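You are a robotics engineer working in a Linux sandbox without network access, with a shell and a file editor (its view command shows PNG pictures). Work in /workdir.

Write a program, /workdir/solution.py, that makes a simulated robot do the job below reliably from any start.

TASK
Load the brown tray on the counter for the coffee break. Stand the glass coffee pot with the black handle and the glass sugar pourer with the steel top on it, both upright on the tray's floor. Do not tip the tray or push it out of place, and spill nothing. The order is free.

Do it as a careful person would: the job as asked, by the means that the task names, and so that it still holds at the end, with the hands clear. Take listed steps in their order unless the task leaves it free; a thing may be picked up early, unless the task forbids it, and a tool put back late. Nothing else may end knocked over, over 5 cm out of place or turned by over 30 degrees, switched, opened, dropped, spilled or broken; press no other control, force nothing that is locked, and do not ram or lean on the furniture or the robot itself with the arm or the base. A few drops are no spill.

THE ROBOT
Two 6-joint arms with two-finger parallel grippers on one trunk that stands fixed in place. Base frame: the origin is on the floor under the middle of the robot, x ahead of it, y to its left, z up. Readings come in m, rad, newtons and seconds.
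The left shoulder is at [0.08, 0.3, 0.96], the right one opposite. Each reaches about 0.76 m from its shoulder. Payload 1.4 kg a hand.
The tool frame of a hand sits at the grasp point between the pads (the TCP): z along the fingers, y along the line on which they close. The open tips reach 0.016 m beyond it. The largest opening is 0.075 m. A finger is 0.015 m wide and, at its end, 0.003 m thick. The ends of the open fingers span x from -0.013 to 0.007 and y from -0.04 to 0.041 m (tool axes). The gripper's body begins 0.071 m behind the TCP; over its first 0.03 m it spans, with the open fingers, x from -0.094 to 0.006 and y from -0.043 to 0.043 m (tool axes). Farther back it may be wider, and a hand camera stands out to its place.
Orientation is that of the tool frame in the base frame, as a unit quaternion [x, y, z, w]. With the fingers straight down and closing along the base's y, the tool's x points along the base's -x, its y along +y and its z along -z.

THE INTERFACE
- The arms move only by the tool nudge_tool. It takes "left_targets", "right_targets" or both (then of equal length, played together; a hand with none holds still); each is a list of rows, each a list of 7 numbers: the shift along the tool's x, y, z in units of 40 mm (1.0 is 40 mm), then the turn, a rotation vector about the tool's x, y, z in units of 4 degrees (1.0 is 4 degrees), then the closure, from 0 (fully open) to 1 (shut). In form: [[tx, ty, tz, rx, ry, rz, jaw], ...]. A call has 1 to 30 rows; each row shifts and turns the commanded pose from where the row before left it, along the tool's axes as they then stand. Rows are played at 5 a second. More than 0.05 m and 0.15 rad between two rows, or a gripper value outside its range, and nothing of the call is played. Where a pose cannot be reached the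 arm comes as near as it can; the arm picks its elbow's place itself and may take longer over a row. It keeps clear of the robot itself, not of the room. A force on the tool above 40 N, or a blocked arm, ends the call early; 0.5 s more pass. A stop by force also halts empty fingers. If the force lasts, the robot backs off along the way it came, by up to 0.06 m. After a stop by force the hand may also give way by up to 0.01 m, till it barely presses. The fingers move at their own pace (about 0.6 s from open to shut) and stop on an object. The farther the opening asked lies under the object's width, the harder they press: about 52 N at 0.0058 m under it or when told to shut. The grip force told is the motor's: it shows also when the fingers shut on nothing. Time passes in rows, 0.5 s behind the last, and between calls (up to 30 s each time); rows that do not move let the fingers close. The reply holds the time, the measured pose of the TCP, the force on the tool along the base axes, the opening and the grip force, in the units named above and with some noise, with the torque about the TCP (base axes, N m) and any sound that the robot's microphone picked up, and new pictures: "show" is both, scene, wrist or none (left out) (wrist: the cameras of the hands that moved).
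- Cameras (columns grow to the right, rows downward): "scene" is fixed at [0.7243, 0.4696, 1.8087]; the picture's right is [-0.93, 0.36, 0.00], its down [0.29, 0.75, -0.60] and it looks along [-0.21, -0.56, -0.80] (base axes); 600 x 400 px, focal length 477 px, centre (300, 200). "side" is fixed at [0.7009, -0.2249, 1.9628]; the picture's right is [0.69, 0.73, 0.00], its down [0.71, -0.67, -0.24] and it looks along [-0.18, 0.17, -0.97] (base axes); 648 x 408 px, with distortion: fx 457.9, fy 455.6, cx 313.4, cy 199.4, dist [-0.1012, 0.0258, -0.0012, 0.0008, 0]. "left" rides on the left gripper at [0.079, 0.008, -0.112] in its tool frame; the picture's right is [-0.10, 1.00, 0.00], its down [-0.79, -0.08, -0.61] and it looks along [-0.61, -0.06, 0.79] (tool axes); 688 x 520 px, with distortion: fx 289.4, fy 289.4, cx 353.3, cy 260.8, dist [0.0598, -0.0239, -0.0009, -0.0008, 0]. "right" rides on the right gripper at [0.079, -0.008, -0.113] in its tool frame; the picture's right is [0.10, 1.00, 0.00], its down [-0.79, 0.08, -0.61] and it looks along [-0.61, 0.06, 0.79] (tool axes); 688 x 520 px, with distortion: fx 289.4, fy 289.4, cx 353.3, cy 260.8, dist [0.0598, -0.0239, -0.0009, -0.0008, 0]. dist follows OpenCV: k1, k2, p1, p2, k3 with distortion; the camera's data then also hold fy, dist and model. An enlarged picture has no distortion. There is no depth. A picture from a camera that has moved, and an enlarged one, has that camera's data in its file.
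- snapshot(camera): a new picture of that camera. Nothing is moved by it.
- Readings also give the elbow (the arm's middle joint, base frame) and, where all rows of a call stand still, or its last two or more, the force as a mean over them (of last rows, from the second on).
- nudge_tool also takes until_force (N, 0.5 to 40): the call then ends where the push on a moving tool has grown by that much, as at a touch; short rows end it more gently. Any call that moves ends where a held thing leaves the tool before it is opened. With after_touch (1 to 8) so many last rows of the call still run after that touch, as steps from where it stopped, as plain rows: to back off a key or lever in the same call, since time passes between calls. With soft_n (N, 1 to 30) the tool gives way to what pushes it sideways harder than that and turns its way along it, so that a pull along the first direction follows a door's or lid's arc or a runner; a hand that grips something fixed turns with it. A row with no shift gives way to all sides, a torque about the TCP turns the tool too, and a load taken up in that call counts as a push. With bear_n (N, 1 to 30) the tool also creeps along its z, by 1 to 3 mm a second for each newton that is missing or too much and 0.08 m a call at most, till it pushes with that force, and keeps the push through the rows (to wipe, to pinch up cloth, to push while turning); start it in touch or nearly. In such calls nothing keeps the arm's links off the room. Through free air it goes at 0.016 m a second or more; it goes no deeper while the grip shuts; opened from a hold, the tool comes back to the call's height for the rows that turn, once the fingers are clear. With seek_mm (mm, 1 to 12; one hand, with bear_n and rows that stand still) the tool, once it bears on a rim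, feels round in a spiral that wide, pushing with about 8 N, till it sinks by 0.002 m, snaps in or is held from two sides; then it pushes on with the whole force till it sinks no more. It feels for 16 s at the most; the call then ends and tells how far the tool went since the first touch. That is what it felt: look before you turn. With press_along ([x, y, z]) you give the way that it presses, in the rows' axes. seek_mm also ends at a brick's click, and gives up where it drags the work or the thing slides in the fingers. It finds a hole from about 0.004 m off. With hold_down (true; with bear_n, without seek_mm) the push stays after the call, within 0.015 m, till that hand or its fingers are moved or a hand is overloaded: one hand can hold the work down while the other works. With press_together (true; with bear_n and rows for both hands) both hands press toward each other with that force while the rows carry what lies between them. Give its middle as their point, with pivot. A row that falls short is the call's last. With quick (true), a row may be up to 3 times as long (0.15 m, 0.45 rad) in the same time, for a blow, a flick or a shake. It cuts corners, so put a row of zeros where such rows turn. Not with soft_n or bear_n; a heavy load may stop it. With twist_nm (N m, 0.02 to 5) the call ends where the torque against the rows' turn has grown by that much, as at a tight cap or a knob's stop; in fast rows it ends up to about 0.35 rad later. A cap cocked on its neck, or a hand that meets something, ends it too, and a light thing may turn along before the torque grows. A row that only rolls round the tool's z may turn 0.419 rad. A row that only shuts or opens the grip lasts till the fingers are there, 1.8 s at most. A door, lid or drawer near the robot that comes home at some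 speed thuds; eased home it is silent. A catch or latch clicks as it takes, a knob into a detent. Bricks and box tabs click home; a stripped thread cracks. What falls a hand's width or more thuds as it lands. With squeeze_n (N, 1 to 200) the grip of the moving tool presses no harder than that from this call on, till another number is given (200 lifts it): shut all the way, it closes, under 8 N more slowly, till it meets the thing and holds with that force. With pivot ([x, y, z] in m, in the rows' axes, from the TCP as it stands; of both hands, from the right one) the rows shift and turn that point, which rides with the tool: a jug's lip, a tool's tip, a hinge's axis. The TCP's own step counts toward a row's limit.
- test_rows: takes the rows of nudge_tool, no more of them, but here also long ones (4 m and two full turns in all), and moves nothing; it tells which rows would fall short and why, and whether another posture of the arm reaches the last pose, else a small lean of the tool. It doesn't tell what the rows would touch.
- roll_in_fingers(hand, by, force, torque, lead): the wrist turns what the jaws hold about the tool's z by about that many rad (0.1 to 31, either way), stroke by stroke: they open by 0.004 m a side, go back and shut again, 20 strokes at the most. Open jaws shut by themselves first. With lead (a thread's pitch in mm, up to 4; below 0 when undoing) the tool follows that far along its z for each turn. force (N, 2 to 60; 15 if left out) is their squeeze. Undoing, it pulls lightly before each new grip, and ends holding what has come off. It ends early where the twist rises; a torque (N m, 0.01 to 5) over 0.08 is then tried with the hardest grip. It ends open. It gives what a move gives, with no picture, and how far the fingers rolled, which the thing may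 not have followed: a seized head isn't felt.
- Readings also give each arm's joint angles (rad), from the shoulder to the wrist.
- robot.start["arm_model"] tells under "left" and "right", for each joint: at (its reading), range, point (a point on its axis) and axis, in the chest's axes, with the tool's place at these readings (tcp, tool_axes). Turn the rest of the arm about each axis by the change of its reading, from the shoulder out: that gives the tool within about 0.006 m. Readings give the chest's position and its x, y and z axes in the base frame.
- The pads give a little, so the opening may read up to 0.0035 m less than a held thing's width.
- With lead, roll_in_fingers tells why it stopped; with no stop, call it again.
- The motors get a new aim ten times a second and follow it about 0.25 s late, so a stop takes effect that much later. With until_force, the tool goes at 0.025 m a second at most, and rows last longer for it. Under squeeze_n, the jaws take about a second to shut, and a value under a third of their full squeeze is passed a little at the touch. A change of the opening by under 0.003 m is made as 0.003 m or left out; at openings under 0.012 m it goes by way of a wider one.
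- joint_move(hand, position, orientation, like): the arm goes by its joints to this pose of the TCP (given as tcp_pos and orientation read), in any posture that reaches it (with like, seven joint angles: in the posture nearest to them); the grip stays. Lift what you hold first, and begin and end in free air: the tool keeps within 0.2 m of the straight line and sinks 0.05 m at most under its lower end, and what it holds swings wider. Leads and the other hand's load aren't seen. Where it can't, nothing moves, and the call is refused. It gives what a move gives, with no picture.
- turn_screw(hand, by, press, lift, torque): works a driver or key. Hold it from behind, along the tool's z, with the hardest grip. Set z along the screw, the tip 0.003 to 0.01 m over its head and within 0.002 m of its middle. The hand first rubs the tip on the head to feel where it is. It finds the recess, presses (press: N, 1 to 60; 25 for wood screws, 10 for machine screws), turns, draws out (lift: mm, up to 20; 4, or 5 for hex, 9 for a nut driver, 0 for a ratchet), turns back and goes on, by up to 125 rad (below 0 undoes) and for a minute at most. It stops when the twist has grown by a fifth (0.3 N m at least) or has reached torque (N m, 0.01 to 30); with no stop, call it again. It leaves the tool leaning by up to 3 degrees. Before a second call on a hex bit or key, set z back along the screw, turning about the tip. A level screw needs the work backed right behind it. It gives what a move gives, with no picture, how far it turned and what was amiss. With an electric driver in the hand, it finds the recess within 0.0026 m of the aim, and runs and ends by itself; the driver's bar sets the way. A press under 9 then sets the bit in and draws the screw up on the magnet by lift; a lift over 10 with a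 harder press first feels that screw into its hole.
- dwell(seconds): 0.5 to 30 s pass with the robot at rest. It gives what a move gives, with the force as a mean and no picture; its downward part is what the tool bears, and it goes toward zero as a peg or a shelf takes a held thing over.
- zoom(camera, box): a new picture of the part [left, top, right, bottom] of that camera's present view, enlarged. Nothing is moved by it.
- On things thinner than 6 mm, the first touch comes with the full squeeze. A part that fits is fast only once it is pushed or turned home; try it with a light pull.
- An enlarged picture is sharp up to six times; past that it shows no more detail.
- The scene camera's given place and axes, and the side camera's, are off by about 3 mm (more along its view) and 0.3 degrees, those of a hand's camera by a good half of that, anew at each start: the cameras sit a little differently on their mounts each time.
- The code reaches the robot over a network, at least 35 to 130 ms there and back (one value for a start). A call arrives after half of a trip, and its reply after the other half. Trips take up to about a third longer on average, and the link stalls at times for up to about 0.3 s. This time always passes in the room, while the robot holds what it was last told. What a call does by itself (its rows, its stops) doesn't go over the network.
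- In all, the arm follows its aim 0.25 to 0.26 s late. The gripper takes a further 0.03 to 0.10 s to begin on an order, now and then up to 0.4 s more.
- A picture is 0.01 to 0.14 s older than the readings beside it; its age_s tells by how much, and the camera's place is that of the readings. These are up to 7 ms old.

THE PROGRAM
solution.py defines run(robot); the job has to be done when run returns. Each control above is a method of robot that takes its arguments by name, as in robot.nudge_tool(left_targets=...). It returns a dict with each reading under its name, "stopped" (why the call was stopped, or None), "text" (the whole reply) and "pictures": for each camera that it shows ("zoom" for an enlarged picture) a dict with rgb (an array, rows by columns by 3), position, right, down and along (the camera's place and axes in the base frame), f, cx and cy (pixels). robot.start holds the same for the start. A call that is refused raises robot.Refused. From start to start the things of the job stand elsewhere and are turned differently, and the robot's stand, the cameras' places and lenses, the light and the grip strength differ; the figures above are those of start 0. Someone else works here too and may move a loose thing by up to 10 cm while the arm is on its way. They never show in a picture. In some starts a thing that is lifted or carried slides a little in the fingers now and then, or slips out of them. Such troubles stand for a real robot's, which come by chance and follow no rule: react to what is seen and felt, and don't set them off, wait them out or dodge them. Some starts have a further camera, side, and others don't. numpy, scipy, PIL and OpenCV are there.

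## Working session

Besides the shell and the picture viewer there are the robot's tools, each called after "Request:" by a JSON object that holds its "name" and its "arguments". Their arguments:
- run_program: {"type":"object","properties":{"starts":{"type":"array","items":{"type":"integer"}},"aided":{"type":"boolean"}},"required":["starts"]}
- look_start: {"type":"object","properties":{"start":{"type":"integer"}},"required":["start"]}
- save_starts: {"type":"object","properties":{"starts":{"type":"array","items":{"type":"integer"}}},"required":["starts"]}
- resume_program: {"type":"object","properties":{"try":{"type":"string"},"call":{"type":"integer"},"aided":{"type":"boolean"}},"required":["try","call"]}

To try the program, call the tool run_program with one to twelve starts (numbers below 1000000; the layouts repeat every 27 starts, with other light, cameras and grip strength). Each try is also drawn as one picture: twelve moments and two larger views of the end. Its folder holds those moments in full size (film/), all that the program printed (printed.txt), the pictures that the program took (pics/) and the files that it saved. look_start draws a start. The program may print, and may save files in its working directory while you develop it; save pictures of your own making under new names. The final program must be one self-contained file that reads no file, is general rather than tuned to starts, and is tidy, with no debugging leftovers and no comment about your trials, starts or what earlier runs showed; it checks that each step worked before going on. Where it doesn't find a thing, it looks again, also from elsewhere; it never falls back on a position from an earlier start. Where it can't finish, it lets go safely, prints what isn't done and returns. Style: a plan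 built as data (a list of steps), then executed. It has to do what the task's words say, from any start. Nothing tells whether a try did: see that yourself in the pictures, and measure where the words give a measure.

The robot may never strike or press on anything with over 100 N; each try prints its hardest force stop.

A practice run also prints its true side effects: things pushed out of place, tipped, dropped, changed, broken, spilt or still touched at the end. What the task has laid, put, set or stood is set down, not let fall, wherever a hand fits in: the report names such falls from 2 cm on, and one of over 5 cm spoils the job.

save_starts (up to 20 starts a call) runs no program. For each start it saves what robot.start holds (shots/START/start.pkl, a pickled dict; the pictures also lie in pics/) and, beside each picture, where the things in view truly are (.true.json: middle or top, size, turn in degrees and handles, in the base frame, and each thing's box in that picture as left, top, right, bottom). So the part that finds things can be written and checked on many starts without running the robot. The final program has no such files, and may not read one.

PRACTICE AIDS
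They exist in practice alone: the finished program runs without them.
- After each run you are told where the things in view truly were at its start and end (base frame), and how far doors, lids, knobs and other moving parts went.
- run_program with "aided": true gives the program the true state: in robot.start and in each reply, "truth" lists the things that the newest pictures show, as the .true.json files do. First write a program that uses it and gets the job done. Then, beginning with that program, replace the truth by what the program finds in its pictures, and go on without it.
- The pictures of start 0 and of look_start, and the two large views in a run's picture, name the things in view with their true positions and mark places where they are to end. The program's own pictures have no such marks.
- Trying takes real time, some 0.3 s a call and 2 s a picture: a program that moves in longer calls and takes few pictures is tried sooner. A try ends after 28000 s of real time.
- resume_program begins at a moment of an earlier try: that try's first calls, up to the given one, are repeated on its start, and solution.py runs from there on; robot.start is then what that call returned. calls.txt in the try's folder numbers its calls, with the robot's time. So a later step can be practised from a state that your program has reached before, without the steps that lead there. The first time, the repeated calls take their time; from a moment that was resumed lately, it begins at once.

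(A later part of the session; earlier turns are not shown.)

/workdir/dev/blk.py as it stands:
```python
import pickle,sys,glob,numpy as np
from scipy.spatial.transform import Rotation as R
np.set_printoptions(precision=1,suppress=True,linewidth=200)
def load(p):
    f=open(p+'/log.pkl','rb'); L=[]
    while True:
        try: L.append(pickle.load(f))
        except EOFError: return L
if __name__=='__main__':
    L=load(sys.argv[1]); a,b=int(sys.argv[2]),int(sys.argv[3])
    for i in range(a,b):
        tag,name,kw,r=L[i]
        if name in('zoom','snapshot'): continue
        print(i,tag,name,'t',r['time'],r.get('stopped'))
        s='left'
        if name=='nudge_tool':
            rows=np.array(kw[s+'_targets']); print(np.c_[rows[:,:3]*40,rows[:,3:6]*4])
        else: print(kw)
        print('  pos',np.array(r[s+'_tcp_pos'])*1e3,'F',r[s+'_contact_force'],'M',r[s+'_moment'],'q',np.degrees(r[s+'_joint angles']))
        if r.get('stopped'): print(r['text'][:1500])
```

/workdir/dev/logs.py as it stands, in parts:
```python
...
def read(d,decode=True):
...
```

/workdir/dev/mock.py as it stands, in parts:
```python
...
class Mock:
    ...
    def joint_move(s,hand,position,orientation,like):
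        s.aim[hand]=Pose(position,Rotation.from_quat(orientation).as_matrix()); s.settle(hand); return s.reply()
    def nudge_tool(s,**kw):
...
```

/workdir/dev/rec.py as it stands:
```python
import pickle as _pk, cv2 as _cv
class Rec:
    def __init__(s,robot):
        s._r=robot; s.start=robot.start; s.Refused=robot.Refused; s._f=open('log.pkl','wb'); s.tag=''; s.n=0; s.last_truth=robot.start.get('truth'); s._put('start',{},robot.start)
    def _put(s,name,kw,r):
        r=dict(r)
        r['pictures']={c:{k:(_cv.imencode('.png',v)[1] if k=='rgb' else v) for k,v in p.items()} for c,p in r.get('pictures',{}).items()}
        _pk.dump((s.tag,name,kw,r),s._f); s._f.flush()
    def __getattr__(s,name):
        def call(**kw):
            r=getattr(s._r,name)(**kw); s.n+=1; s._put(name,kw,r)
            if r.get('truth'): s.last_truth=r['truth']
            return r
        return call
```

```bash
cd /workdir/dev && python3 blk4.py 015_start7 015_start4 016_start7 016_start4 017_start10 017_start19| cut -c1-170
```

```text
start7 31 grasp  3/3 lag0 [-1.  1.  4.] cmd [0. 0. 0.] last [0. 0. 0.] lag [-1.  2.  3.] 0.5 
start7 33 lift c 18/18 lag0 [-1.  2.  3.] cmd [  3.  -3. 108.] last [-0. -0.  4.] lag [ 3.  0. 55.] 8.9 
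start7 35 lift c 3/3 lag0 [ 3.  0. 55.] cmd [  0.   0. -14.] last [ 0.  0. -4.] lag [ 5.  0. 46.] 8.1 
start7 36 lift c 2/2 lag0 [ 5.  0. 46.] cmd [2. 1. 0.] last [1. 0. 0.] lag [ 5.  0. 45.] 8.4 
start7 37 lift c 2/2 lag0 [ 5.  0. 45.] cmd [-0. -2. -5.] last [-0. -1. -3.] lag [ 5. -0. 40.] 7.6 
start7 38 lift c 2/2 lag0 [ 5. -0. 40.] cmd [-0.  2. -6.] last [-0.  1. -3.] lag [ 6. -0. 39.] 7.3 
start7 39 carry  6/6 lag0 [ 6. -0. 39.] cmd [ 10. -53.  10.] last [ 1. -7.  1.] lag [ 9. -3. 45.] 8.0 
start7 41 carry  6/6 lag0 [ 9. -3. 45.] cmd [ 10. -50.  -6.] last [ 1. -6. -1.] lag [ 9. -4. 45.] 7.8 
start7 43 carry  6/6 lag0 [ 9. -4. 45.] cmd [ 12. -50.   5.] last [ 2. -6.  1.] lag [ 6. -4. 44.] 7.6 
start7 51 set_do 3/3 lag0 [ 6. -4. 44.] cmd [  4.   3. -14.] last [ 1.  1. -4.] lag [ 7. -3. 37.] 7.1 
start7 52 set_do 1/1 lag0 [ 7. -3. 37.] cmd [-2. -3. -2.] last [-2. -3. -2.] lag [ 6. -5. 38.] 7.1 
start7 53 set_do 5/5 lag0 [ 6. -5. 38.] cmd [  0.  -1. -24.] last [ 0. -0. -4.] lag [ 7. -4. 37.] 7.4 
start7 55 set_do 16/16 lag0 [ 7. -4. 37.] cmd [ -6.   5. -69.] last [-0.  0. -3.] lag [ -0.   0. -17.] 2.0 
start4 29 grasp  3/3 lag0 [ 2.  1. -3.] cmd [0. 0. 0.] last [0. 0. 0.] lag [ 2.  1. -3.] 0.3 
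start4 31 lift c 18/18 lag0 [ 2.  1. -3.] cmd [  1.  -2. 105.] last [-0.  0.  4.] lag [ 4.  0. 52.] 8.6 
start4 33 lift c 2/2 lag0 [ 4.  0. 52.] cmd [ 2.  2. -8.] last [ 1.  1. -4.] lag [ 4.  1. 43.] 7.9 
start4 34 lift c 1/1 lag0 [ 4.  1. 43.] cmd [ 0. -1. -2.] last [ 0. -1. -2.] lag [ 5.  1. 43.] 8.1 
start4 35 carry  7/7 lag0 [ 5.  1. 43.] cmd [ -2. -60.   6.] last [-0. -6.  1.] lag [ 7. -3. 40.] 7.0 
start4 36 carry  2/2 lag0 [ 7. -3. 40.] cmd [  2.  -1. -11.] last [ 1. -0. -6.] lag [ 8. -3. 37.] 7.1 
start4 38 carry  7/7 lag0 [ 8. -3. 37.] cmd [ -7. -58.   5.] last [-1. -6.  0.] lag [ 8. -4. 46.] 8.1 
start4 40 carry  7/7 lag0 [ 8. -4. 46.] cmd [ -3. -57.   1.] last [-0. -6.  0.] lag [ 5. -4. 43.] 7.5 
start4 42 carry  7/7 lag0 [ 5. -4. 43.] cmd [  1. -58.   3.] last [ 0. -6.  0.] lag [ 3. -4. 43.] 7.0 
start4 44 carry  7/7 lag0 [ 3. -4. 43.] cmd [ -1. -56.  -2.] last [-0. -6. -0.] lag [ 4. -5. 44.] 7.4 
start4 52 carry  3/3 lag0 [ 4. -5. 44.] cmd [ -5. -19.   4.] last [-1. -5.  1.] lag [ 3. -3. 42.] 7.4 
start4 53 carry  1/1 lag0 [ 3. -3. 42.] cmd [ 1.  1. -7.] last [ 1.  1. -7.] lag [ 3. -2. 36.] 6.9 
start4 61 set_do 4/4 lag0 [ 3. -2. 36.] cmd [-5. -5. -1.] last [-1. -1. -0.] lag [ 1. -1. 59.] 9.3 
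start4 62 set_do 3/3 lag0 [ 1. -1. 59.] cmd [ 0.  1. 14.] last [0. 0. 4.] lag [ 3. -3. 88.] 14.2 BLOCK
start4 64 lift c 6/6 lag0 [ 3. -3. 54.] cmd [-10.   9.  33.] last [-2.  1.  4.] lag [-1.  1. 61.] 9.2 
start4 66 lift c 2/2 lag0 [-1.  1. 61.] cmd [ 2.  2. -2.] last [ 1.  1. -1.] lag [ 1.  1. 62.] 9.2 
start4 67 carry  2/2 lag0 [ 1.  1. 62.] cmd [  8. -12.  -2.] last [ 4. -6. -1.] lag [ 3. -2. 39.] 6.9 
start4 68 carry  3/3 lag0 [ 3. -2. 39.] cmd [  3.   0. -18.] last [ 1.  0. -5.] lag [ 4. -2. 37.] 6.6 
start4 76 set_do 2/2 lag0 [ 4. -2. 37.] cmd [0. 7. 8.] last [0. 4. 4.] lag [ 3.  2. 60.] 8.9 
start4 77 set_do 3/3 lag0 [ 3.  2. 60.] cmd [-1.  0. 15.] last [-0.  0.  4.] lag [ 7. -2. 88.] 14.0 BLOCK
start4 79 lift c 6/6 lag0 [ 4. -2. 55.] cmd [-10.   9.  32.] last [-2.  1.  4.] lag [ 1.  1. 62.] 9.3 
start4 81 lift c 1/1 lag0 [ 1.  1. 62.] cmd [ 2. -1. -3.] last [ 2. -1. -3.] lag [ 3. -1. 57.] 9.1 
start4 82 carry  2/2 lag0 [ 3. -1. 57.] cmd [12. -9.  1.] last [ 6. -5.  1.] lag [ 5. -2. 40.] 7.3 
start4 83 carry  2/2 lag0 [ 5. -2. 40.] cmd [ -2.  -2. -16.] last [-1. -1. -8.] lag [ 4. -4. 39.] 7.1 
start4 91 set_do 3/3 lag0 [ 4. -4. 39.] cmd [ 7. 13.  6.] last [2. 4. 2.] lag [ 3.  1. 66.] 10.1 
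start4 92 set_do 3/3 lag0 [ 3.  1. 66.] cmd [-3. -1. 13.] last [-1. -0.  4.] lag [ 5. -3. 92.] 14.8 BLOCK
start4 94 lift c 6/6 lag0 [ 4. -3. 55.] cmd [-10.   9.  31.] last [-2.  1.  4.] lag [-0.  0. 59.] 9.4 
start4 96 lift c 2/2 lag0 [-0.  0. 59.] cmd [-1. -0. -2.] last [-1. -0. -1.] lag [ 4. -3. 83.] 13.5 BLOCK
start4 98 lift c 7/7 lag0 [ 4. -3. 54.] cmd [-11.   9.  29.] last [-1.  1.  3.] lag [ 1. -1. 60.] 9.4 
start4 100 lift c 1/1 lag0 [ 1. -1. 60.] cmd [ 2. -1. -2.] last [ 2. -1. -2.] lag [ 2. -3. 57.] 9.1 
start4 101 carry  4/4 lag0 [ 2. -3. 57.] cmd [ 24. -18.   1.] last [ 5. -4.  0.] lag [ 4. -3. 47.] 8.0 
start4 102 carry  1/1 lag0 [ 4. -3. 47.] cmd [-2. -3. -5.] last [-2. -3. -5.] lag [ 4. -4. 45.] 7.8 
start4 103 carry  1/1 lag0 [ 4. -4. 45.] cmd [ 3.  3. -5.] last [ 3.  3. -5.] lag [ 5. -1. 44.] 7.4 
start10 30 grasp  3/3 lag0 [0. 0. 2.] cmd [0. 0. 0.] last [0. 0. 0.] lag [1. 0. 1.] 0.3 
start10 58 grasp  3/3 lag0 [1. 1. 3.] cmd [0. 0. 0.] last [0. 0. 0.] lag [ 0. -0.  1.] 0.3 
start10 61 lift c 20/20 lag0 [ 0. -0.  1.] cmd [ 7. -1. 86.] last [ 1. -0. -5.] lag [ 9. -2. 43.] 8.0 
start10 63 carry  13/13 lag0 [ 9. -2. 43.] cmd [  2. -98.   1.] last [-1.  2.  5.] lag [ 9. -3. 44.] 7.9 
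start10 65 carry  17/17 lag0 [ 9. -3. 44.] cmd [   4. -141.    3.] last [-1.  3.  7.] lag [ 7. -4. 46.] 7.8 
start10 73 set_do 7/7 lag0 [ 7. -4. 46.] cmd [-0.  3. -2.] last [-1.  2.  7.] lag [ 6. -4. 46.] 7.8 
start10 75 set_do 11/11 lag0 [ 6. -4. 46.] cmd [  1.  -1. -23.] last [-0.  1.  6.] lag [ 8. -5. 45.] 7.8 
start10 77 set_do 9/9 lag0 [ 8. -5. 45.] cmd [-5. -0. -7.] last [ 3. -0. -7.] lag [ 7. -5. 48.] 8.0 
start10 79 set_do 13/13 lag0 [ 7. -5. 48.] cmd [ -7.   4. -58.] last [-1.  1. -5.] lag [-1.  2. -3.] 1.1 
start19 51 grasp  3/3 lag0 [0. 2. 4.] cmd [0. 0. 0.] last [0. 0. 0.] lag [0. 1. 4.] 0.5 
start19 54 lift c 21/21 lag0 [0. 1. 4.] cmd [ 8. -2. 92.] last [ 1. -0. -5.] lag [ 6.  0. 50.] 8.5 
start19 56 lift c 10/10 lag0 [ 6.  0. 50.] cmd [-4. -0. -4.] last [ 3.  0. -5.] lag [ 5. -0. 51.] 8.9 
start19 58 carry  21/21 lag0 [ 5. -0. 51.] cmd [ -46. -175.   -1.] last [-2.  3.  5.] lag [ 5. -1. 47.] 8.2 
start19 66 set_do 5/5 lag0 [ 5. -1. 47.] cmd [-1. -4. -3.] last [-2.  3.  4.] lag [ 5. -2. 46.] 8.2 
start19 68 set_do 11/11 lag0 [ 5. -2. 46.] cmd [  1.  -1. -25.] last [-0.  1.  5.] lag [ 5. -3. 44.] 8.0 
start19 70 set_do 13/13 lag0 [ 5. -3. 44.] cmd [ -5.   3. -58.] last [-1.  1. -5.] lag [0. 1. 1.] 0.3 
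```

```bash
cd /workdir/dev && sed -n 26,40p ../runs/017_start4/calls.txt | cut -c1-200; cat build.sh; grep -n "home \[" ../runs/017_start4/diag.txt | head -6;  grep -n "home \[" ../runs/017_start19/diag.txt | head -10; sed -n 48,56p ../runs/017_start19/calls.txt | cut -c1-200
```

```text
26 45.7 s nudge_tool
27 45.8 s snapshot
28 48.3 s nudge_tool
29 48.5 s snapshot
30 51.0 s nudge_tool
31 51.1 s snapshot
32 51.3 s snapshot
33 56.0 s nudge_tool
34 56.1 s snapshot
35 59.0 s nudge_tool
36 59.1 s snapshot
37 63.6 s nudge_tool
38 63.8 s snapshot
39 70.2 s nudge_tool
40 70.3 s snapshot
#!/bin/bash
cd /workdir/dev
if [ "$1" = final ]; then cat vision.py arm.py job.py > ../solution.py; else cat vision.py arm.py job.py rec.py trailer.py $2 > ../solution.py; fi
python3 -m py_compile ../solution.py && rm -rf ../__pycache__
14:   home [0.7] skew [ 11.2   6.  -20.6   2.7   3.7  -0.8]
17:   home [0.67] skew [ 12.8   4.2 -21.2   2.5   3.8  -1.2]
19:   home [0.66] skew [ 13.3   4.8 -21.1   2.5   3.9  -0.9]
21:   home [0.68] skew [ 13.6   4.2 -21.2   2.3   3.8  -0.9]
23:   home [0.6] skew [ 14.1   4.1 -21.2   2.1   3.9  -0.9]
29:   home [0.65] skew [ 5.   6.3 -9.   4.7  1.6  0. ]
32:   home [0.65] skew [ 5.6  4.9 -9.4  4.5  1.8 -0. ]
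34:   home [0.65] skew [ 5.8  4.4 -9.3  4.4  1.8 -0.1]
36:   home [0.69] skew [ 5.9  5.2 -9.5  4.   1.8  0. ]
38:   home [0.64] skew [ 8.5  4.1 -7.3  4.3  2.8 -0.2]
41:   home [0.58] skew [ 6.5  4.1 -9.4  4.   1.7 -0.2]
78:   home [0.61] skew [ 2.1  4.  -4.5  1.8  1.6  0. ]
81:   home [0.69] skew [ 2.5  3.3 -4.8  2.   1.6  0.5]
83:   home [0.64] skew [ 2.4  4.7 -5.1  2.1  1.2  0.5]
85:   home [0.6] skew [ 2.4  5.1 -5.2  2.1  1.4  0.5]
48 71.5 s nudge_tool
49 72.8 s nudge_tool
50 72.9 s snapshot
51 75.4 s nudge_tool
52 75.5 s snapshot
53 76.5 s snapshot
54 81.3 s nudge_tool
55 81.4 s snapshot
56 85.0 s nudge_tool
```

```bash
cd /workdir/dev && cat > exp_block.py <<'EOF'
import numpy as np
from scipy.spatial.transform import Rotation as R
np.set_printoptions(precision=1,suppress=True)
def run(robot):
    S={}
    def take(r):
        S['p']=np.array(r['left_tcp_pos']); S['o']=R.from_quat(r['left_orientation'])
    take(robot.start); S['a']=S['p'].copy(); S['b']=S['o']
    def go(steps,label):
        rows=[]
        for d in steps:
            d=np.array(d,float)
            sh=S['b'].inv().apply(d[:3]*1e-3); rv=S['b'].inv().apply(np.radians(d[3:6])) if len(d)>3 else np.zeros(3)
            rows.append([*(sh/.04),*(np.degrees(rv)/4),1.0]); S['a']=S['a']+d[:3]*1e-3; S['b']=S['b']*R.from_rotvec(rv)
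        p0=S['p']
        r=robot.nudge_tool(left_targets=[[float(x) for x in w] for w in rows]); take(r)
        print(label,'n',len(rows),'moved',(S['p']-p0)*1e3,'lag',(S['a']-S['p'])*1e3,'%.1f'%np.degrees((S['b']*S['o'].inv()).magnitude()),'F',r['left_contact_force'],(r['stopped'] or '')[:45])
        if r['stopped']:
            S['a']=S['p'].copy(); S['b']=S['o']
            robot.joint_move(hand='left',position=S['p'].tolist(),orientation=S['o'].as_quat().tolist())
        return r['stopped']
    across=S['o'].apply([0,1,0]); z=S['o'].apply([0,0,1])
    sgn=1 if R.from_rotvec(across*.1).apply(z)[2]>z[2] else -1
    def up(mm): return [0,0,mm,*(sgn*across*mm*8/46)]
    # threshold with pitch lead
    go([up(10)]*2,'pre')
    for k in range(8):
        if go([up(4)]+[[0,0,0]]*10,'hold'): break
    def lift():
        go([up(11.5)]*4+[[0,0,10]]*4,'lift')
    for v in (0,1,2,4):
        lift()
        go([[0,0,4]],'one')
        go([[0,v*(-1 if v!=2 else 1),0.3]]*15,'slow %g'%v)
        if abs(S['a'][2]-S['p'][2])>0.02:
            go([[0,0,-10]]*4+[up(-11.5)]*4,'down')
    lift()
    for k in range(5): go([[0,0,2]],'one')
    for k in range(3):
        if go([[0,0,0]]*2,'two'): break
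    r=robot.dwell(seconds=3); take(r); print('dwell',(S['a']-S['p'])*1e3,r['stopped'])
EOF
cp exp_block.py ../solution.py
```

```text
(no output)
```

Request:
{"name": "resume_program", "arguments": {"try": "017_start4", "call": 31}}

```text
start 4: the program ran to its end; ended at 124 s after 35 calls; force stops 0; side effects: carafe is still touched; picture: runs/018_start4/film.png
truly, at the start (base frame, m): glass carafe middle [0.602, 0.14, 0.982], turned 180.0 degrees; fruit tray middle [0.649, -0.212, 0.925], turned 0.0 degrees; sugar pourer middle [0.666, -0.397, 0.977], turned -177.0 degrees; dishwasher start key middle [0.474, -0.156, 0.826], slid to -0.0 (shut 0.0, open 0.002); dishwasher cancel key middle [0.474, -0.086, 0.826], slid to -0.0 (shut 0.0, open 0.002)
truly, at the end (base frame, m): glass carafe middle [0.611, 0.092, 1.118], turned 179.0 degrees; fruit tray middle [0.649, -0.212, 0.925], turned 0.0 degrees; sugar pourer middle [0.666, -0.397, 0.977], turned -177.0 degrees; dishwasher cancel key middle [0.474, -0.086, 0.826], slid to -0.0 (shut 0.0, open 0.002); carafe brewer lid middle [0.905, 0.088, 1.215], turned to -0.0 degrees (shut 0.0, open 75.0); carafe brewer sixteen oz key middle [0.912, 0.087, 1.231], slid to -0.0 (shut 0.0, open 0.002); carafe brewer twelve oz key middle [0.912, 0.119, 1.231], slid to -0.0 (shut 0.0, open 0.002); carafe brewer twenty-two oz key middle [0.912, 0.055, 1.231], slid to -0.0 (shut 0.0, open 0.002); pod brewer six oz key middle [0.912, -0.023, 1.231], slid to -0.0 (shut 0.0, open 0.002); pod brewer lid middle [0.905, -0.054, 1.215], turned to -0.0 degrees (shut 0.0, open 75.0); pod brewer eight oz key middle [0.912, -0.055, 1.231], slid to -0.0 (shut 0.0, open 0.002); pod brewer ten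 oz key middle [0.912, -0.087, 1.231], slid to -0.0 (shut 0.0, open 0.002); carafe brewer middle [0.962, 0.087, 1.055], turned -90.0 degrees; pod brewer middle [0.962, -0.055, 1.055], turned -90.0 degrees
truly, parts that move: dishwasher start key slides from 0 (shut) to 2 (open) mm: -0 at the start, -0 to -0 on the way, -0 at the end; dishwasher cancel key slides from 0 (shut) to 2 (open) mm: -0 at the start, -0 to -0 on the way, -0 at the end; carafe brewer lid turns from 0 (shut) to 75 (open) degrees: -0 at the start, -0 to -0 on the way, -0 at the end; carafe brewer twelve oz key slides from 0 (shut) to 2 (open) mm: -0 at the start, -0 to -0 on the way, -0 at the end; carafe brewer sixteen oz key slides from 0 (shut) to 2 (open) mm: -0 at the start, -0 to -0 on the way, -0 at the end; carafe brewer twenty-two oz key slides from 0 (shut) to 2 (open) mm: -0 at the start, -0 to -0 on the way, -0 at the end; pod brewer lid turns from 0 (shut) to 75 (open) degrees: -0 at the start, -0 to -0 on the way, -0 at the end; pod brewer six oz key slides from 0 (shut) to 2 (open) mm: -0 at the start, -0 to -0 on the way, -0 at the end
   0.4] lag [ 1.7  2.2 25.5] 4.1 F [3.2, -1.6, -2.9] 
hold n 11 moved [-0.3  0.2  0.3] lag [ 2.   2.  29.2] 4.7 F [4.4, -1.4, -0.3] 
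hold n 11 moved [-1.2  0.3  1.1] lag [ 3.2  1.7 32.1] 5.6 F [3.7, -1.1, -1.2] 
hold n 11 moved [-0.5  0.8  0.4] lag [ 3.7  0.9 35.7] 6.2 F [3.5, -1.9, -1.9] 
hold n 11 moved [0.1 0.  0.7] lag [ 3.6  0.9 39. ] 6.9 F [4.0, -1.0, -3.6] 
hold n 11 moved [-0.2  1.2  1. ] lag [ 3.8 -0.3 42. ] 7.3 F [4.0, -2.5, -3.5] 
hold n 11 moved [-0.2 -0.6  0.6] lag [ 4.   0.3 45.4] 8.0 F [2.2, -0.8, -4.1] 
lift n 8 moved [ 5. -2. 80.] lag [-1.   2.3 51.4] 8.5 F [1.1, 0.9, -6.9] 
one n 1 moved [-0.5  0.   3.6] lag [-0.5  2.3 51.8] 8.6 F [-0.2, -0.6, -7.5] 
slow 0 n 15 moved [ 0.8 -0.6  6.2] lag [-1.3  2.9 50.1] 8.4 F [-0.6, 0.4, -6.1] 
down n 8 moved [ -8.8   3.9 -66.9] lag [ 7.5 -1.  31. ] 6.4 F [-1.7, 0.3, -3.4] 
lift n 8 moved [ 9.2 -3.  64.9] lag [-1.7  2.  52.1] 8.2 F [0.9, 1.1, -6.7] 
one n 1 moved [ 0.3 -0.6  3.8] lag [-2.   2.6 52.3] 8.4 F [0.8, 0.5, -5.5] 
slow 1 n 15 moved [ -3.3 -12.3  17. ] lag [ 1.3 -0.1 39.8] 7.3 F [-4.9, 4.3, -7.5] 
down n 8 moved [ -5.1  -0.3 -75.6] lag [ 6.4  0.2 29.4] 6.3 F [-1.2, 0.1, -4.1] 
lift n 8 moved [ 8.9 -4.  64.2] lag [-2.5  4.2 51.2] 8.5 F [-0.7, 2.0, -6.8] 
one n 1 moved [-0.1  0.2  3. ] lag [-2.4  4.  52.2] 8.5 F [-1.9, 1.8, -7.5] 
slow 2 n 15 moved [ 1.9 29.9 14. ] lag [-4.3  4.1 42.7] 7.6 F [5.1, -2.7, -1.0] 
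down n 8 moved [-10.1   3.2 -72.2] lag [ 5.8  0.9 28.9] 6.0 F [-4.5, 0.3, -3.0] 
lift n 8 moved [ 8.9 -2.  63.9] lag [-3.1  2.9 51. ] 8.4 F [-3.3, 1.4, -6.7] 
one n 1 moved [ 0.1 -0.4  5.7] lag [-3.2  3.3 49.3] 8.4 F [-0.4, 1.3, -6.6] 
slow 4 n 15 moved [ -4.8 -57.3  14.7] lag [ 1.6  0.6 39.1] 7.0 F [-4.4, 3.5, -6.3] 
down n 8 moved [ -4.3   0.6 -75.9] lag [ 5.9 -0.  29. ] 5.9 F [2.1, -2.5, 0.5] 
lift n 8 moved [ 9.  -3.4 67.7] lag [-3.1  3.4 47.3] 7.9 F [2.0, -1.0, -4.1] 
one n 1 moved [0.  0.  1.7] lag [-3.1  3.4 47.6] 8.0 F [-3.4, 4.1, -8.4] 
one n 1 moved [ 0.1 -0.1  3. ] lag [-3.2  3.5 46.6] 8.0 F [-1.5, 1.2, -6.1] 
one n 1 moved [-0.6  0.1 -0.7] lag [-2.6  3.4 49.3] 8.2 F [-0.9, 1.1, -5.5] 
one n 1 moved [0.  0.  3.4] lag [-2.6  3.4 47.9] 8.2 F [-4.5, 4.0, -9.2] 
one n 1 moved [0.  0.1 2.1] lag [-2.6  3.3 47.8] 8.0 F [-1.9, 1.2, -7.4] 
two n 2 moved [0.  0.  0.1] lag [-2.6  3.3 47.7] 8.0 F [-0.3, 0.5, -6.6] 
two n 2 moved [0.  0.  0.2] lag [-2.6  3.3 47.5] 8.0 F [-0.2, 1.3, -6.0] 
two n 2 moved [ 0.  -0.1  0.1] lag [-2.6  3.4 47.4] 8.0 F [-0.3, 1.0, -7.1] 
dwell [-2.9  3.3 46.8] None
```

```bash
cd /workdir/dev && head -8 ../runs/018_start4/printed.txt; cat > aimat.py <<'EOF'
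import sys,re,numpy as np
from scipy.spatial.transform import Rotation as R
from blk import load
L=load('../runs/'+sys.argv[1]); s='left'
for i,(tag,name,kw,r) in enumerate(L[:int(sys.argv[2])+1]):
    if i==0: a,b=np.array(r[s+'_tcp_pos']),R.from_quat(r[s+'_orientation'])
    if name=='joint_move' and kw['hand']==s: a,b=np.array(kw['position']),R.from_quat(kw['orientation'])
    if name=='nudge_tool' and s+'_targets' in kw:
        for row in np.array(kw[s+'_targets']): a=a+b.apply(row[:3]*.04); b=b*R.from_rotvec(np.radians(row[3:6]*4))
print('AIM=',(a.tolist(),b.as_quat().tolist()))
EOF
python3 aimat.py 017_start4 46; python3 blk.py ../runs/017_start4 47 51
```

```text
pre n 2 moved [-0.6 -1.6  1.7] lag [ 0.6  1.6 18.3] 2.9 F [4.2, -1.6, -0.7] 
hold n 11 moved [-0.6 -0.6  0.4] lag [ 1.2  2.2 21.9] 3.5 F [3.5, -1.3, -0.9] 
hold n 11 moved [-0.5  0.   0.4] lag [ 1.7  2.2 25.5] 4.1 F [3.2, -1.6, -2.9] 
hold n 11 moved [-0.3  0.2  0.3] lag [ 2.   2.  29.2] 4.7 F [4.4, -1.4, -0.3] 
hold n 11 moved [-1.2  0.3  1.1] lag [ 3.2  1.7 32.1] 5.6 F [3.7, -1.1, -1.2] 
hold n 11 moved [-0.5  0.8  0.4] lag [ 3.7  0.9 35.7] 6.2 F [3.5, -1.9, -1.9] 
hold n 11 moved [0.1 0.  0.7] lag [ 3.6  0.9 39. ] 6.9 F [4.0, -1.0, -3.6] 
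hold n 11 moved [-0.2  1.2  1. ] lag [ 3.8 -0.3 42. ] 7.3 F [4.0, -2.5, -3.5] 
AIM= ([0.5487267319614659, -0.15487424907742955, 1.1346405871675553], [0.1311471654262118, 0.7127825685359307, -0.18556848542483723, 0.6635553995026514])
47 set_down coffee pot nudge_tool t 81.3 stopped in row 7 (left hand): the arm was blocked; the commanded pose is now the measured one
[[ 4.  -0.3  0.9 -0.1  0.4  0.2]
 [ 5.1 -1.2  1.2 -0.1  0.5  0.3]
 [ 0.1 -6.   0.1  0.4  0.   0.1]
 [ 0.  -4.1  0.1  0.3  0.   0.1]
 [ 0.   0.   0.   0.   0.   0. ]
 [ 0.   0.   0.   0.   0.   0. ]
 [-8.3  1.6 -2.4  0.1 -0.9 -0.5]]
  pos [ 537.9 -158.7 1056.8] F [-0.1, 0.5, -1.5] M [0.01, 0.1, 0.04] q [ 48.7  42.9   0.   58.3   5.4 111.4   6.5]
time: 81.3
left_tcp_pos: [0.5379, -0.1587, 1.0568]
left_orientation: [0.181, 0.775, -0.14, 0.59]
left_contact_force: [-0.1, 0.5, -1.5]
left_moment: [0.01, 0.1, 0.04]
left_width: 0.0162
left_finger_force: 54.7
left_joint angles: [0.85, 0.749, 0.0, 1.018, 0.094, 1.944, 0.113]
left_elbow: [0.1919, 0.15, 1.1529]
right_tcp_pos: [0.3498, -0.2993, 1.0396]
right_orientation: [-0.001, 0.843, 0.002, 0.537]
right_contact_force: [0.8, -0.4, -0.2]
right_moment: [0.01, -0.01, -0.03]
right_width: 0.0749
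right_finger_force: 0.0
right_joint angles: [0.003, -0.752, 0.0, 2.45, 0.307, 1.571, 0.002]
right_elbow: [-0.1, -0.2997, 1.1528]
left joints allow a turn about the tool's z of: [2.094, -1.92]
chest position: [0.0001, -0.0, 0.96]
chest axes: [[1.0, 0.0, 0.0], [0.0, 1.0, 0.0], [0.0, 0.0, 1.0]]
stops so far: 1
stopped in row 7 (left hand): the arm was blocked; the commanded pose is now the measured one
49 lift coffee pot joint_move t 82.4 None
{'hand': 'left', 'position': [0.5379, -0.1587, 1.0568], 'like': [0.849858540036636, 0.7463533636531281, 0.0, 1.0220118874111686, 0.0914419088008361, 1.943487808919666, 0.11140532737847683], 'orientation': [0.18090179697912565, 0.7745795174520573, -0.13992404186230714, 0.5896798907054371]}
  pos [ 537.4 -159.1 1055.4] F [-2.7, 4.0, -1.5] M [-0.11, -0.15, -0.05] q [ 48.7  42.9   0.   58.3   5.6 111.3   6.6]
50 lift coffee pot nudge_tool t 87.3 stopped in row 19 (left hand): the arm was blocked; the commanded pose is now the measured one
[[-4.  -0.1 -0.9  0.  -0.6 -0.2]
 [-4.3 -0.2 -0.9  0.  -0.6 -0.2]
 [-4.8 -0.2 -0.9  0.  -0.7 -0.3]
 [-5.4 -0.3 -1.   0.  -0.8 -0.3]
 [-6.1 -0.3 -1.   0.  -0.9 -0.3]
 [-6.7 -0.4 -1.   0.1 -1.  -0.4]
 [-7.2 -0.5 -0.9  0.1 -1.  -0.4]
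 [-7.5 -0.5 -0.8  0.1 -1.1 -0.4]
 [-7.5 -0.6 -0.7  0.1 -1.1 -0.4]
 [-6.3  0.5 -2.9  0.1 -1.1 -0.4]
 [-5.6  0.7 -3.3  0.1 -1.  -0.4]
 [-5.2  0.6 -2.9  0.1 -0.9 -0.4]
 [-4.6  0.5 -2.6  0.1 -0.8 -0.3]
 [-4.1  0.5 -2.2  0.1 -0.7 -0.3]
 [-3.8  0.4 -2.   0.1 -0.7 -0.3]
 [-3.6  0.4 -1.8  0.1 -0.6 -0.2]
 [ 0.   0.   0.   0.   0.   0. ]
 [ 0.   0.   0.   0.   0.   0. ]
 [ 7.6 -0.7  2.9  0.   0.8  0.2]]
  pos [ 527.2 -148.9 1069.3] F [-0.6, 1.8, -1.8] M [-0.04, 0.14, -0.03] q [ 48.8  37.2   0.   67.3  -0.6 111.2   6.5]
time: 87.3
left_tcp_pos: [0.5272, -0.1489, 1.0693]
left_orientation: [0.173, 0.763, -0.153, 0.604]
left_contact_force: [-0.6, 1.8, -1.8]
left_moment: [-0.04, 0.14, -0.03]
left_width: 0.0162
left_finger_force: 54.6
left_joint angles: [0.852, 0.649, 0.0, 1.175, -0.01, 1.941, 0.113]
left_elbow: [0.1781, 0.1649, 1.1701]
right_tcp_pos: [0.3498, -0.2992, 1.0396]
right_orientation: [-0.001, 0.843, 0.002, 0.537]
right_contact_force: [-0.4, -1.0, 0.6]
right_moment: [0.0, 0.01, -0.01]
right_width: 0.0749
right_finger_force: 0.0
right_joint angles: [0.003, -0.752, 0.0, 2.45, 0.307, 1.571, 0.002]
right_elbow: [-0.1, -0.2997, 1.1528]
left joints allow a turn about the tool's z of: [2.094, -1.92]
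chest position: [0.0001, -0.0, 0.96]
chest axes: [[1.0, 0.0, 0.0], [0.0, 1.0, 0.0], [0.0, 0.0, 1.0]]
stops so far: 2
stopped in row 19 (left hand): the arm was blocked; the commanded pose is now the measured one
```

```bash
cd /workdir/dev && python3 - <<'EOF'
s=open('exp_block.py').read()
head=s[:s.index("    # threshold with pitch lead")]
head=head.replace("S['a']=S['p'].copy(); S['b']=S['o']\n    def go","S['a']=np.array([0.5487267319614659, -0.15487424907742955, 1.1346405871675553]); S['b']=R.from_quat([0.1311471654262118, 0.7127825685359307, -0.18556848542483723, 0.6635553995026514]); A0,B0=S['a'].copy(),S['b']\n    def go")
head=head.replace("'F',r['left_contact_force'],","").replace("[:45]","[:20]")
body='''
    Z=[0,0,0]
    def restore(n=8,extra=0):
        d=(A0-S['a'])*1e3+np.array([0,0,extra]); rv=np.degrees((B0*S['b'].inv()).as_rotvec())
        return go([[*(d/n),*(rv/n)]]*n,'restore')
    def test(steps,label):
        if go(steps,label): restore()
    test([Z]*12,'still12')
    test([up(3)],'up3')
    test([up(3)],'up3')
    test([Z],'still1')
    test([Z]*2,'still2')
    test([Z]*3,'still3')
    test([Z]*12,'still12')
    test([up(3)]*3,'up3x3')
    test([Z]*12,'still12')
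    test([up(-4)],'down4')
    test([up(4)],'up4')
    test([Z,Z,up(-8)],'zz down8')
    test([Z,Z,up(8)],'zz up8')
    test([up(-8),Z,Z,Z],'down8 zzz')
    test([up(8),Z,Z,Z],'up8 zzz')
    test([up(-8)],'down8')
    test([up(8)],'up8')
    test([up(4)],'up4')
    test([Z]*12,'still12')
'''
open('exp_block2.py','w').write(head+body)
EOF
cp exp_block2.py ../solution.py
```

```text
(no output)
```

Request:
{"name": "resume_program", "arguments": {"try": "017_start4", "call": 46}}

```text
start 4: the program ran to its end; ended at 118 s after 26 calls; force stops 0; side effects: carafe is still touched; picture: runs/019_start4/film.png
truly, at the start (base frame, m): glass carafe middle [0.602, 0.14, 0.982], turned 180.0 degrees; fruit tray middle [0.649, -0.212, 0.925], turned 0.0 degrees; sugar pourer middle [0.666, -0.397, 0.977], turned -177.0 degrees; dishwasher start key middle [0.474, -0.156, 0.826], slid to -0.0 (shut 0.0, open 0.002); dishwasher cancel key middle [0.474, -0.086, 0.826], slid to -0.0 (shut 0.0, open 0.002)
truly, at the end (base frame, m): glass carafe middle [0.588, -0.159, 0.988], turned 153.0 degrees; fruit tray middle [0.649, -0.204, 0.925], turned -1.0 degrees; sugar pourer middle [0.666, -0.397, 0.977], turned -177.0 degrees; dishwasher start key middle [0.474, -0.156, 0.826], slid to -0.0 (shut 0.0, open 0.002); dishwasher cancel key middle [0.474, -0.086, 0.826], slid to -0.0 (shut 0.0, open 0.002); vanilla coffee pod middle [0.848, -0.276, 1.024], turned -148.0 degrees; morning roast coffee pod middle [0.848, -0.276, 1.147], turned -149.0 degrees; caramel coffee pod middle [0.894, -0.247, 1.085], turned -148.0 degrees; morning roast coffee pod middle [0.848, -0.276, 1.208], turned -148.0 degrees; morning roast coffee pod middle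 [0.895, -0.247, 1.147], turned -148.0 degrees; pod carousel rack middle [0.915, -0.28, 1.084], turned to -0.0 degrees (shut 0.0, open 360.0); vanilla coffee pod middle [0.941, -0.218, 1.024], turned -148.0 degrees; dark roast coffee pod middle [0.941, -0.218, 0.962], turned -148.0 degrees; morning roast coffee pod middle [0.941, -0.218, 1.085], turned -148.0 degrees; pod carousel middle [0.915, -0.28, 0.917], turned -148.0 degrees; pod brewer lid middle [0.905, -0.054, 1.215], turned to -0.0 degrees (shut 0.0, open 75.0)
truly, parts that move: dishwasher start key slides from 0 (shut) to 2 (open) mm: -0 at the start, -0 to -0 on the way, -0 at the end; dishwasher cancel key slides from 0 (shut) to 2 (open) mm: -0 at the start, -0 to -0 on the way, -0 at the end; carafe brewer lid turns from 0 (shut) to 75 (open) degrees: -0 at the start, -0 to -0 on the way, -0 at the end; carafe brewer twelve oz key slides from 0 (shut) to 2 (open) mm: -0 at the start, -0 to -0 on the way, -0 at the end; carafe brewer sixteen oz key slides from 0 (shut) to 2 (open) mm: -0 at the start, -0 to -0 on the way, -0 at the end; carafe brewer twenty-two oz key slides from 0 (shut) to 2 (open) mm: -0 at the start, -0 to -0 on the way, -0 at the end; pod brewer lid turns from 0 (shut) to 75 (open) degrees: -0 at the start, -0 to -0 on the way, -0 at the end; pod brewer six oz key slides from 0 (shut) to 2 (open) mm: -0 at the start, -0 to -0 on the way, -0 at the end
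still12 n 12 moved [ 0.1 -0.1  0.3] lag [ 2.1 -2.9 49.8] 8.1 
up3 n 1 moved [ -4.4   2.9 -22.8] lag [ 6.5 -5.8 75.6] 13.2 stopped in row 1 (le
restore n 8 moved [ 3.6 -3.1 11.9] lag [ 2.9 -2.7 60.7] 9.6 
up3 n 1 moved [ 0.3 -1.   2.2] lag [ 2.6 -1.7 61.5] 9.5 
still1 n 1 moved [ -4.7   3.3 -21. ] lag [ 7.3 -5.  82.5] 13.8 stopped in row 1 (le
restore n 8 moved [ 5.  -4.  22.4] lag [ 2.3 -1.  57.1] 8.9 
still2 n 2 moved [ -4.4   3.7 -22.7] lag [ 6.7 -4.7 79.8] 13.4 stopped in row 2 (le
restore n 8 moved [-0.3  0.2 -3. ] lag [ 7.  -4.9 82.8] 13.8 stopped in row 8 (le
still3 n 3 moved [-0.2  0.4 -0.9] lag [ 0.2 -0.4  0.9] 0.3 
still12 n 12 moved [-0.1  0.  -0.1] lag [ 0.3 -0.4  1. ] 0.3 
up3x3 n 3 moved [ 0.2 -1.  -0.5] lag [ 0.1  0.6 10.5] 1.3 
still12 n 12 moved [0.  0.1 0. ] lag [ 0.1  0.5 10.5] 1.3 
down4 n 1 moved [ 0.   0.  -1.7] lag [0.1 0.5 8.2] 0.7 
up4 n 1 moved [0.8 0.7 1. ] lag [-0.7 -0.2 11.2] 1.2 
zz down8 n 3 moved [-0.8  0.  -1.3] lag [ 0.1 -0.2  4.5] 0.4 
zz up8 n 3 moved [-0.2 -0.1  0.5] lag [ 0.3 -0.1 12. ] 1.7 
down8 zzz n 4 moved [ 0.2  0.2 -0.5] lag [ 0.1 -0.3  4.5] 0.4 
up8 zzz n 4 moved [-0.3 -0.7  0.3] lag [ 0.4  0.4 12.2] 1.6 
down8 n 1 moved [ 0.1  0.3 -0.1] lag [0.3 0.1 4.3] 0.3 
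up8 n 1 moved [-0.1 -0.5 -0.1] lag [ 0.4  0.6 12.4] 1.6 
up4 n 1 moved [-0.4 -0.4  0.4] lag [ 0.8  1.  16. ] 2.1 
still12 n 12 moved [0.  0.  0.1] lag [ 0.8  1.  15.9] 2.1
```

```bash
cd /workdir/dev && cat > blk5.py <<'EOF'
import pickle,sys,glob,re,numpy as np,types
from scipy.spatial.transform import Rotation as R
from blk import load
np.set_printoptions(precision=0,suppress=True,linewidth=200)
for d in sys.argv[2:]:
    L=load('../runs/'+d); aim={}; read={}; out=[]
    for i,(tag,name,kw,r) in enumerate(L):
        for s in('left','right'):
            if s+'_tcp_pos' not in r: continue
            p=np.array(r[s+'_tcp_pos']); o=R.from_quat(r[s+'_orientation'])
            if i==0: aim[s]=(p,o)
            if name=='joint_move' and kw['hand']==s: aim[s]=(np.array(kw['position']),R.from_quat(kw['orientation']))
            if name=='nudge_tool' and s+'_targets' in kw:
                rows=np.array(kw[s+'_targets']); a,b=aim[s]; a0,b0=a,b; st=r.get('stopped')
                for row in rows:
                    a1=a; a=a+b.apply(row[:3]*.04); b=b*R.from_rotvec(np.radians(row[3:6]*4))
                lag=np.linalg.norm(a-p)*1e3
                if lag>float(sys.argv[1]) and not st: out.append('%s%d:%.0f/%.1f(%+.0f)'%(s[0],i,lag,np.degrees((b*o.inv()).magnitude()),(a-a1)[2]*1e3))
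                aim[s]=(a,b)
            read[s]=(p,o)
    print(d,' '.join(out))
EOF
python3 blk5.py 50 017_start7 017_start10 017_start15 017_start19 017_start25 017_start4; for s in 7 10 15 19 25; do grep "home \[" ../runs/017_start$s/diag.txt | tail -1; done
```

```text
017_start7 l65:50/8.8(-4)
017_start10 
017_start15 l37:52/8.6(+8) l45:54/8.6(-8) l47:52/8.5(-7)
017_start19 l54:50/8.5(-5) l56:51/8.9(-5)
017_start25 r75:51/8.3(+8) r77:55/8.5(-7) r79:51/8.3(-5) r87:52/8.3(-5)
017_start4 l39:51/8.1(+8) l53:54/8.5(-7) l55:50/8.4(+8) l63:56/8.8(-4) l68:54/8.4(-7) l93:50/8.6(-5) l98:55/8.6(-8) l100:51/8.3(+9) l117:52/8.4(-6) l119:52/8.3(+8) l130:54/8.7(-7)
   home [0.6] skew [-3.   4.   3.7 -0.3 -1.1 -0. ]
   home [0.6] skew [-1.3 -0.3  2.3  0.9 -0.9  1.6]
   home [0.61] skew [ -2.   -1.6 -10.2  -0.1   2.5   1.3]
   home [0.66] skew [ 2.1  5.6 -5.2  2.1  1.4  0.5]
   home [0.72] skew [ 1.8  5.8 -4.5  0.5  0.6  0. ]
```

```bash
cd /workdir/dev && python3 - <<'EOF'
s=open('exp_block.py').read()
head=s[:s.index("    # threshold with pitch lead")]
head=head.replace("[:45]","[:50]")
body='''
    Z=[0,0,0]
    def dn(mm): return [0,0,-mm,*(-sgn*across*mm*6/46)]
    go([dn(10)]*4,'pre')
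    for k in range(16):
        if go([dn(4),Z,Z,Z,Z,Z,Z],'press'): break
'''
open('exp_block3.py','w').write(head+body)
EOF
cp exp_block3.py ../solution.py
```

```text
(no output)
```

Request:
{"name": "resume_program", "arguments": {"try": "017_start4", "call": 31}}

```text
start 4: the program ran to its end; ended at 85 s after 17 calls; force stops 0; side effects: carafe is still touched; picture: runs/020_start4/film.png
truly, at the start (base frame, m): glass carafe middle [0.602, 0.14, 0.982], turned 180.0 degrees; fruit tray middle [0.649, -0.212, 0.925], turned 0.0 degrees; sugar pourer middle [0.666, -0.397, 0.977], turned -177.0 degrees; dishwasher start key middle [0.474, -0.156, 0.826], slid to -0.0 (shut 0.0, open 0.002); dishwasher cancel key middle [0.474, -0.086, 0.826], slid to -0.0 (shut 0.0, open 0.002)
truly, at the end (base frame, m): glass carafe middle [0.628, 0.134, 0.982], turned -180.0 degrees; fruit tray middle [0.649, -0.212, 0.925], turned 0.0 degrees; sugar pourer middle [0.666, -0.397, 0.977], turned -177.0 degrees; dishwasher cancel key middle [0.474, -0.086, 0.826], slid to -0.0 (shut 0.0, open 0.002); carafe brewer lid middle [0.905, 0.088, 1.215], turned to -0.0 degrees (shut 0.0, open 75.0); carafe brewer middle [0.962, 0.087, 1.055], turned -90.0 degrees; carafe brewer twelve oz key middle [0.912, 0.119, 1.231], slid to -0.0 (shut 0.0, open 0.002); carafe brewer sixteen oz key middle [0.912, 0.087, 1.231], slid to -0.0 (shut 0.0, open 0.002); carafe brewer twenty-two oz key middle [0.912, 0.055, 1.231], slid to -0.0 (shut 0.0, open 0.002); pod brewer lid middle [0.905, -0.054, 1.215], turned to -0.0 degrees (shut 0.0, open 75.0); pod brewer middle [0.962, -0.055, 1.055], turned -90.0 degrees; pod brewer six oz key middle [0.912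, -0.023, 1.231], slid to -0.0 (shut 0.0, open 0.002); pod brewer eight oz key middle [0.912, -0.055, 1.231], slid to -0.0 (shut 0.0, open 0.002); pod brewer ten oz key middle [0.912, -0.087, 1.231], slid to -0.0 (shut 0.0, open 0.002)
truly, parts that move: dishwasher start key slides from 0 (shut) to 2 (open) mm: -0 at the start, -0 to -0 on the way, -0 at the end; dishwasher cancel key slides from 0 (shut) to 2 (open) mm: -0 at the start, -0 to -0 on the way, -0 at the end; carafe brewer lid turns from 0 (shut) to 75 (open) degrees: -0 at the start, -0 to -0 on the way, -0 at the end; carafe brewer twelve oz key slides from 0 (shut) to 2 (open) mm: -0 at the start, -0 to -0 on the way, -0 at the end; carafe brewer sixteen oz key slides from 0 (shut) to 2 (open) mm: -0 at the start, -0 to -0 on the way, -0 at the end; carafe brewer twenty-two oz key slides from 0 (shut) to 2 (open) mm: -0 at the start, -0 to -0 on the way, -0 at the end; pod brewer lid turns from 0 (shut) to 75 (open) degrees: -0 at the start, -0 to -0 on the way, -0 at the end; pod brewer six oz key slides from 0 (shut) to 2 (open) mm: -0 at the start, -0 to -0 on the way, -0 at the end
pre n 4 moved [ 5.8 -2.6 -2.8] lag [ -5.8   2.6 -37.2] 6.0 F [-5.4, 0.5, 4.6] 
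press n 7 moved [ 2.  -0.6  0.1] lag [ -7.8   3.2 -41.3] 6.7 F [-6.4, 1.8, 3.4] 
press n 7 moved [ 0.5  0.  -0.4] lag [ -8.3   3.2 -44.9] 7.3 F [-5.3, 0.0, 4.4] 
press n 7 moved [ 1.4 -0.8 -0.4] lag [ -9.7   4.  -48.5] 8.0 F [-5.7, 1.1, 6.5] 
press n 7 moved [ 0.1 -0.2 -0.2] lag [ -9.8   4.2 -52.3] 8.5 F [-5.5, 1.3, 7.5] 
press n 7 moved [ 1.7 -0.4  0. ] lag [-11.5   4.6 -56.3] 9.4 F [-6.5, 1.5, 7.1] 
press n 7 moved [ 1.9 -0.3 -0.4] lag [-13.4   4.9 -59.9] 10.0 F [-6.0, 1.8, 5.9] 
press n 7 moved [ 1.  -0.4  0. ] lag [-14.4   5.3 -63.9] 10.4 F [-5.1, 0.3, 7.7] 
press n 7 moved [ 1.  -0.3 -0.2] lag [-15.4   5.6 -67.7] 11.1 F [-5.9, 0.3, 8.4] 
press n 7 moved [ 1.5 -0.5 -0.5] lag [-16.9   6.1 -71.2] 11.8 F [-6.0, 1.4, 8.2] 
press n 7 moved [ 0.9 -0.7 -0.1] lag [-17.8   6.8 -75.1] 12.5 F [-6.5, -0.1, 8.5] 
press n 7 moved [ 1.2 -0.2  0. ] lag [-19.    7.  -79.1] 13.2 F [-5.9, 1.3, 9.2] 
press n 7 moved [ 0.4  0.  -0.4] lag [-19.4   7.  -82.7] 13.7 F [-7.4, 0.4, 10.7] 
press n 7 moved [ 3.4 -0.2 -0.3] lag [-22.8   7.2 -86.4] 14.8 F [-6.5, 1.9, 10.6] 
press n 7 moved [ 0.4  0.  -0.2] lag [-23.2   7.2 -90.2] 15.3 F [-6.1, -0.1, 11.1] 
press n 7 moved [ 2.8 -1.  -0.2] lag [-26.    8.2 -94. ] 15.8 F [-8.6, 1.9, 10.5] 
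press n 7 moved [ 0.8 -0.2 -0.1] lag [-26.8   8.4 -97.9] 16.5 F [-5.9, 0.1, 12.7]
```

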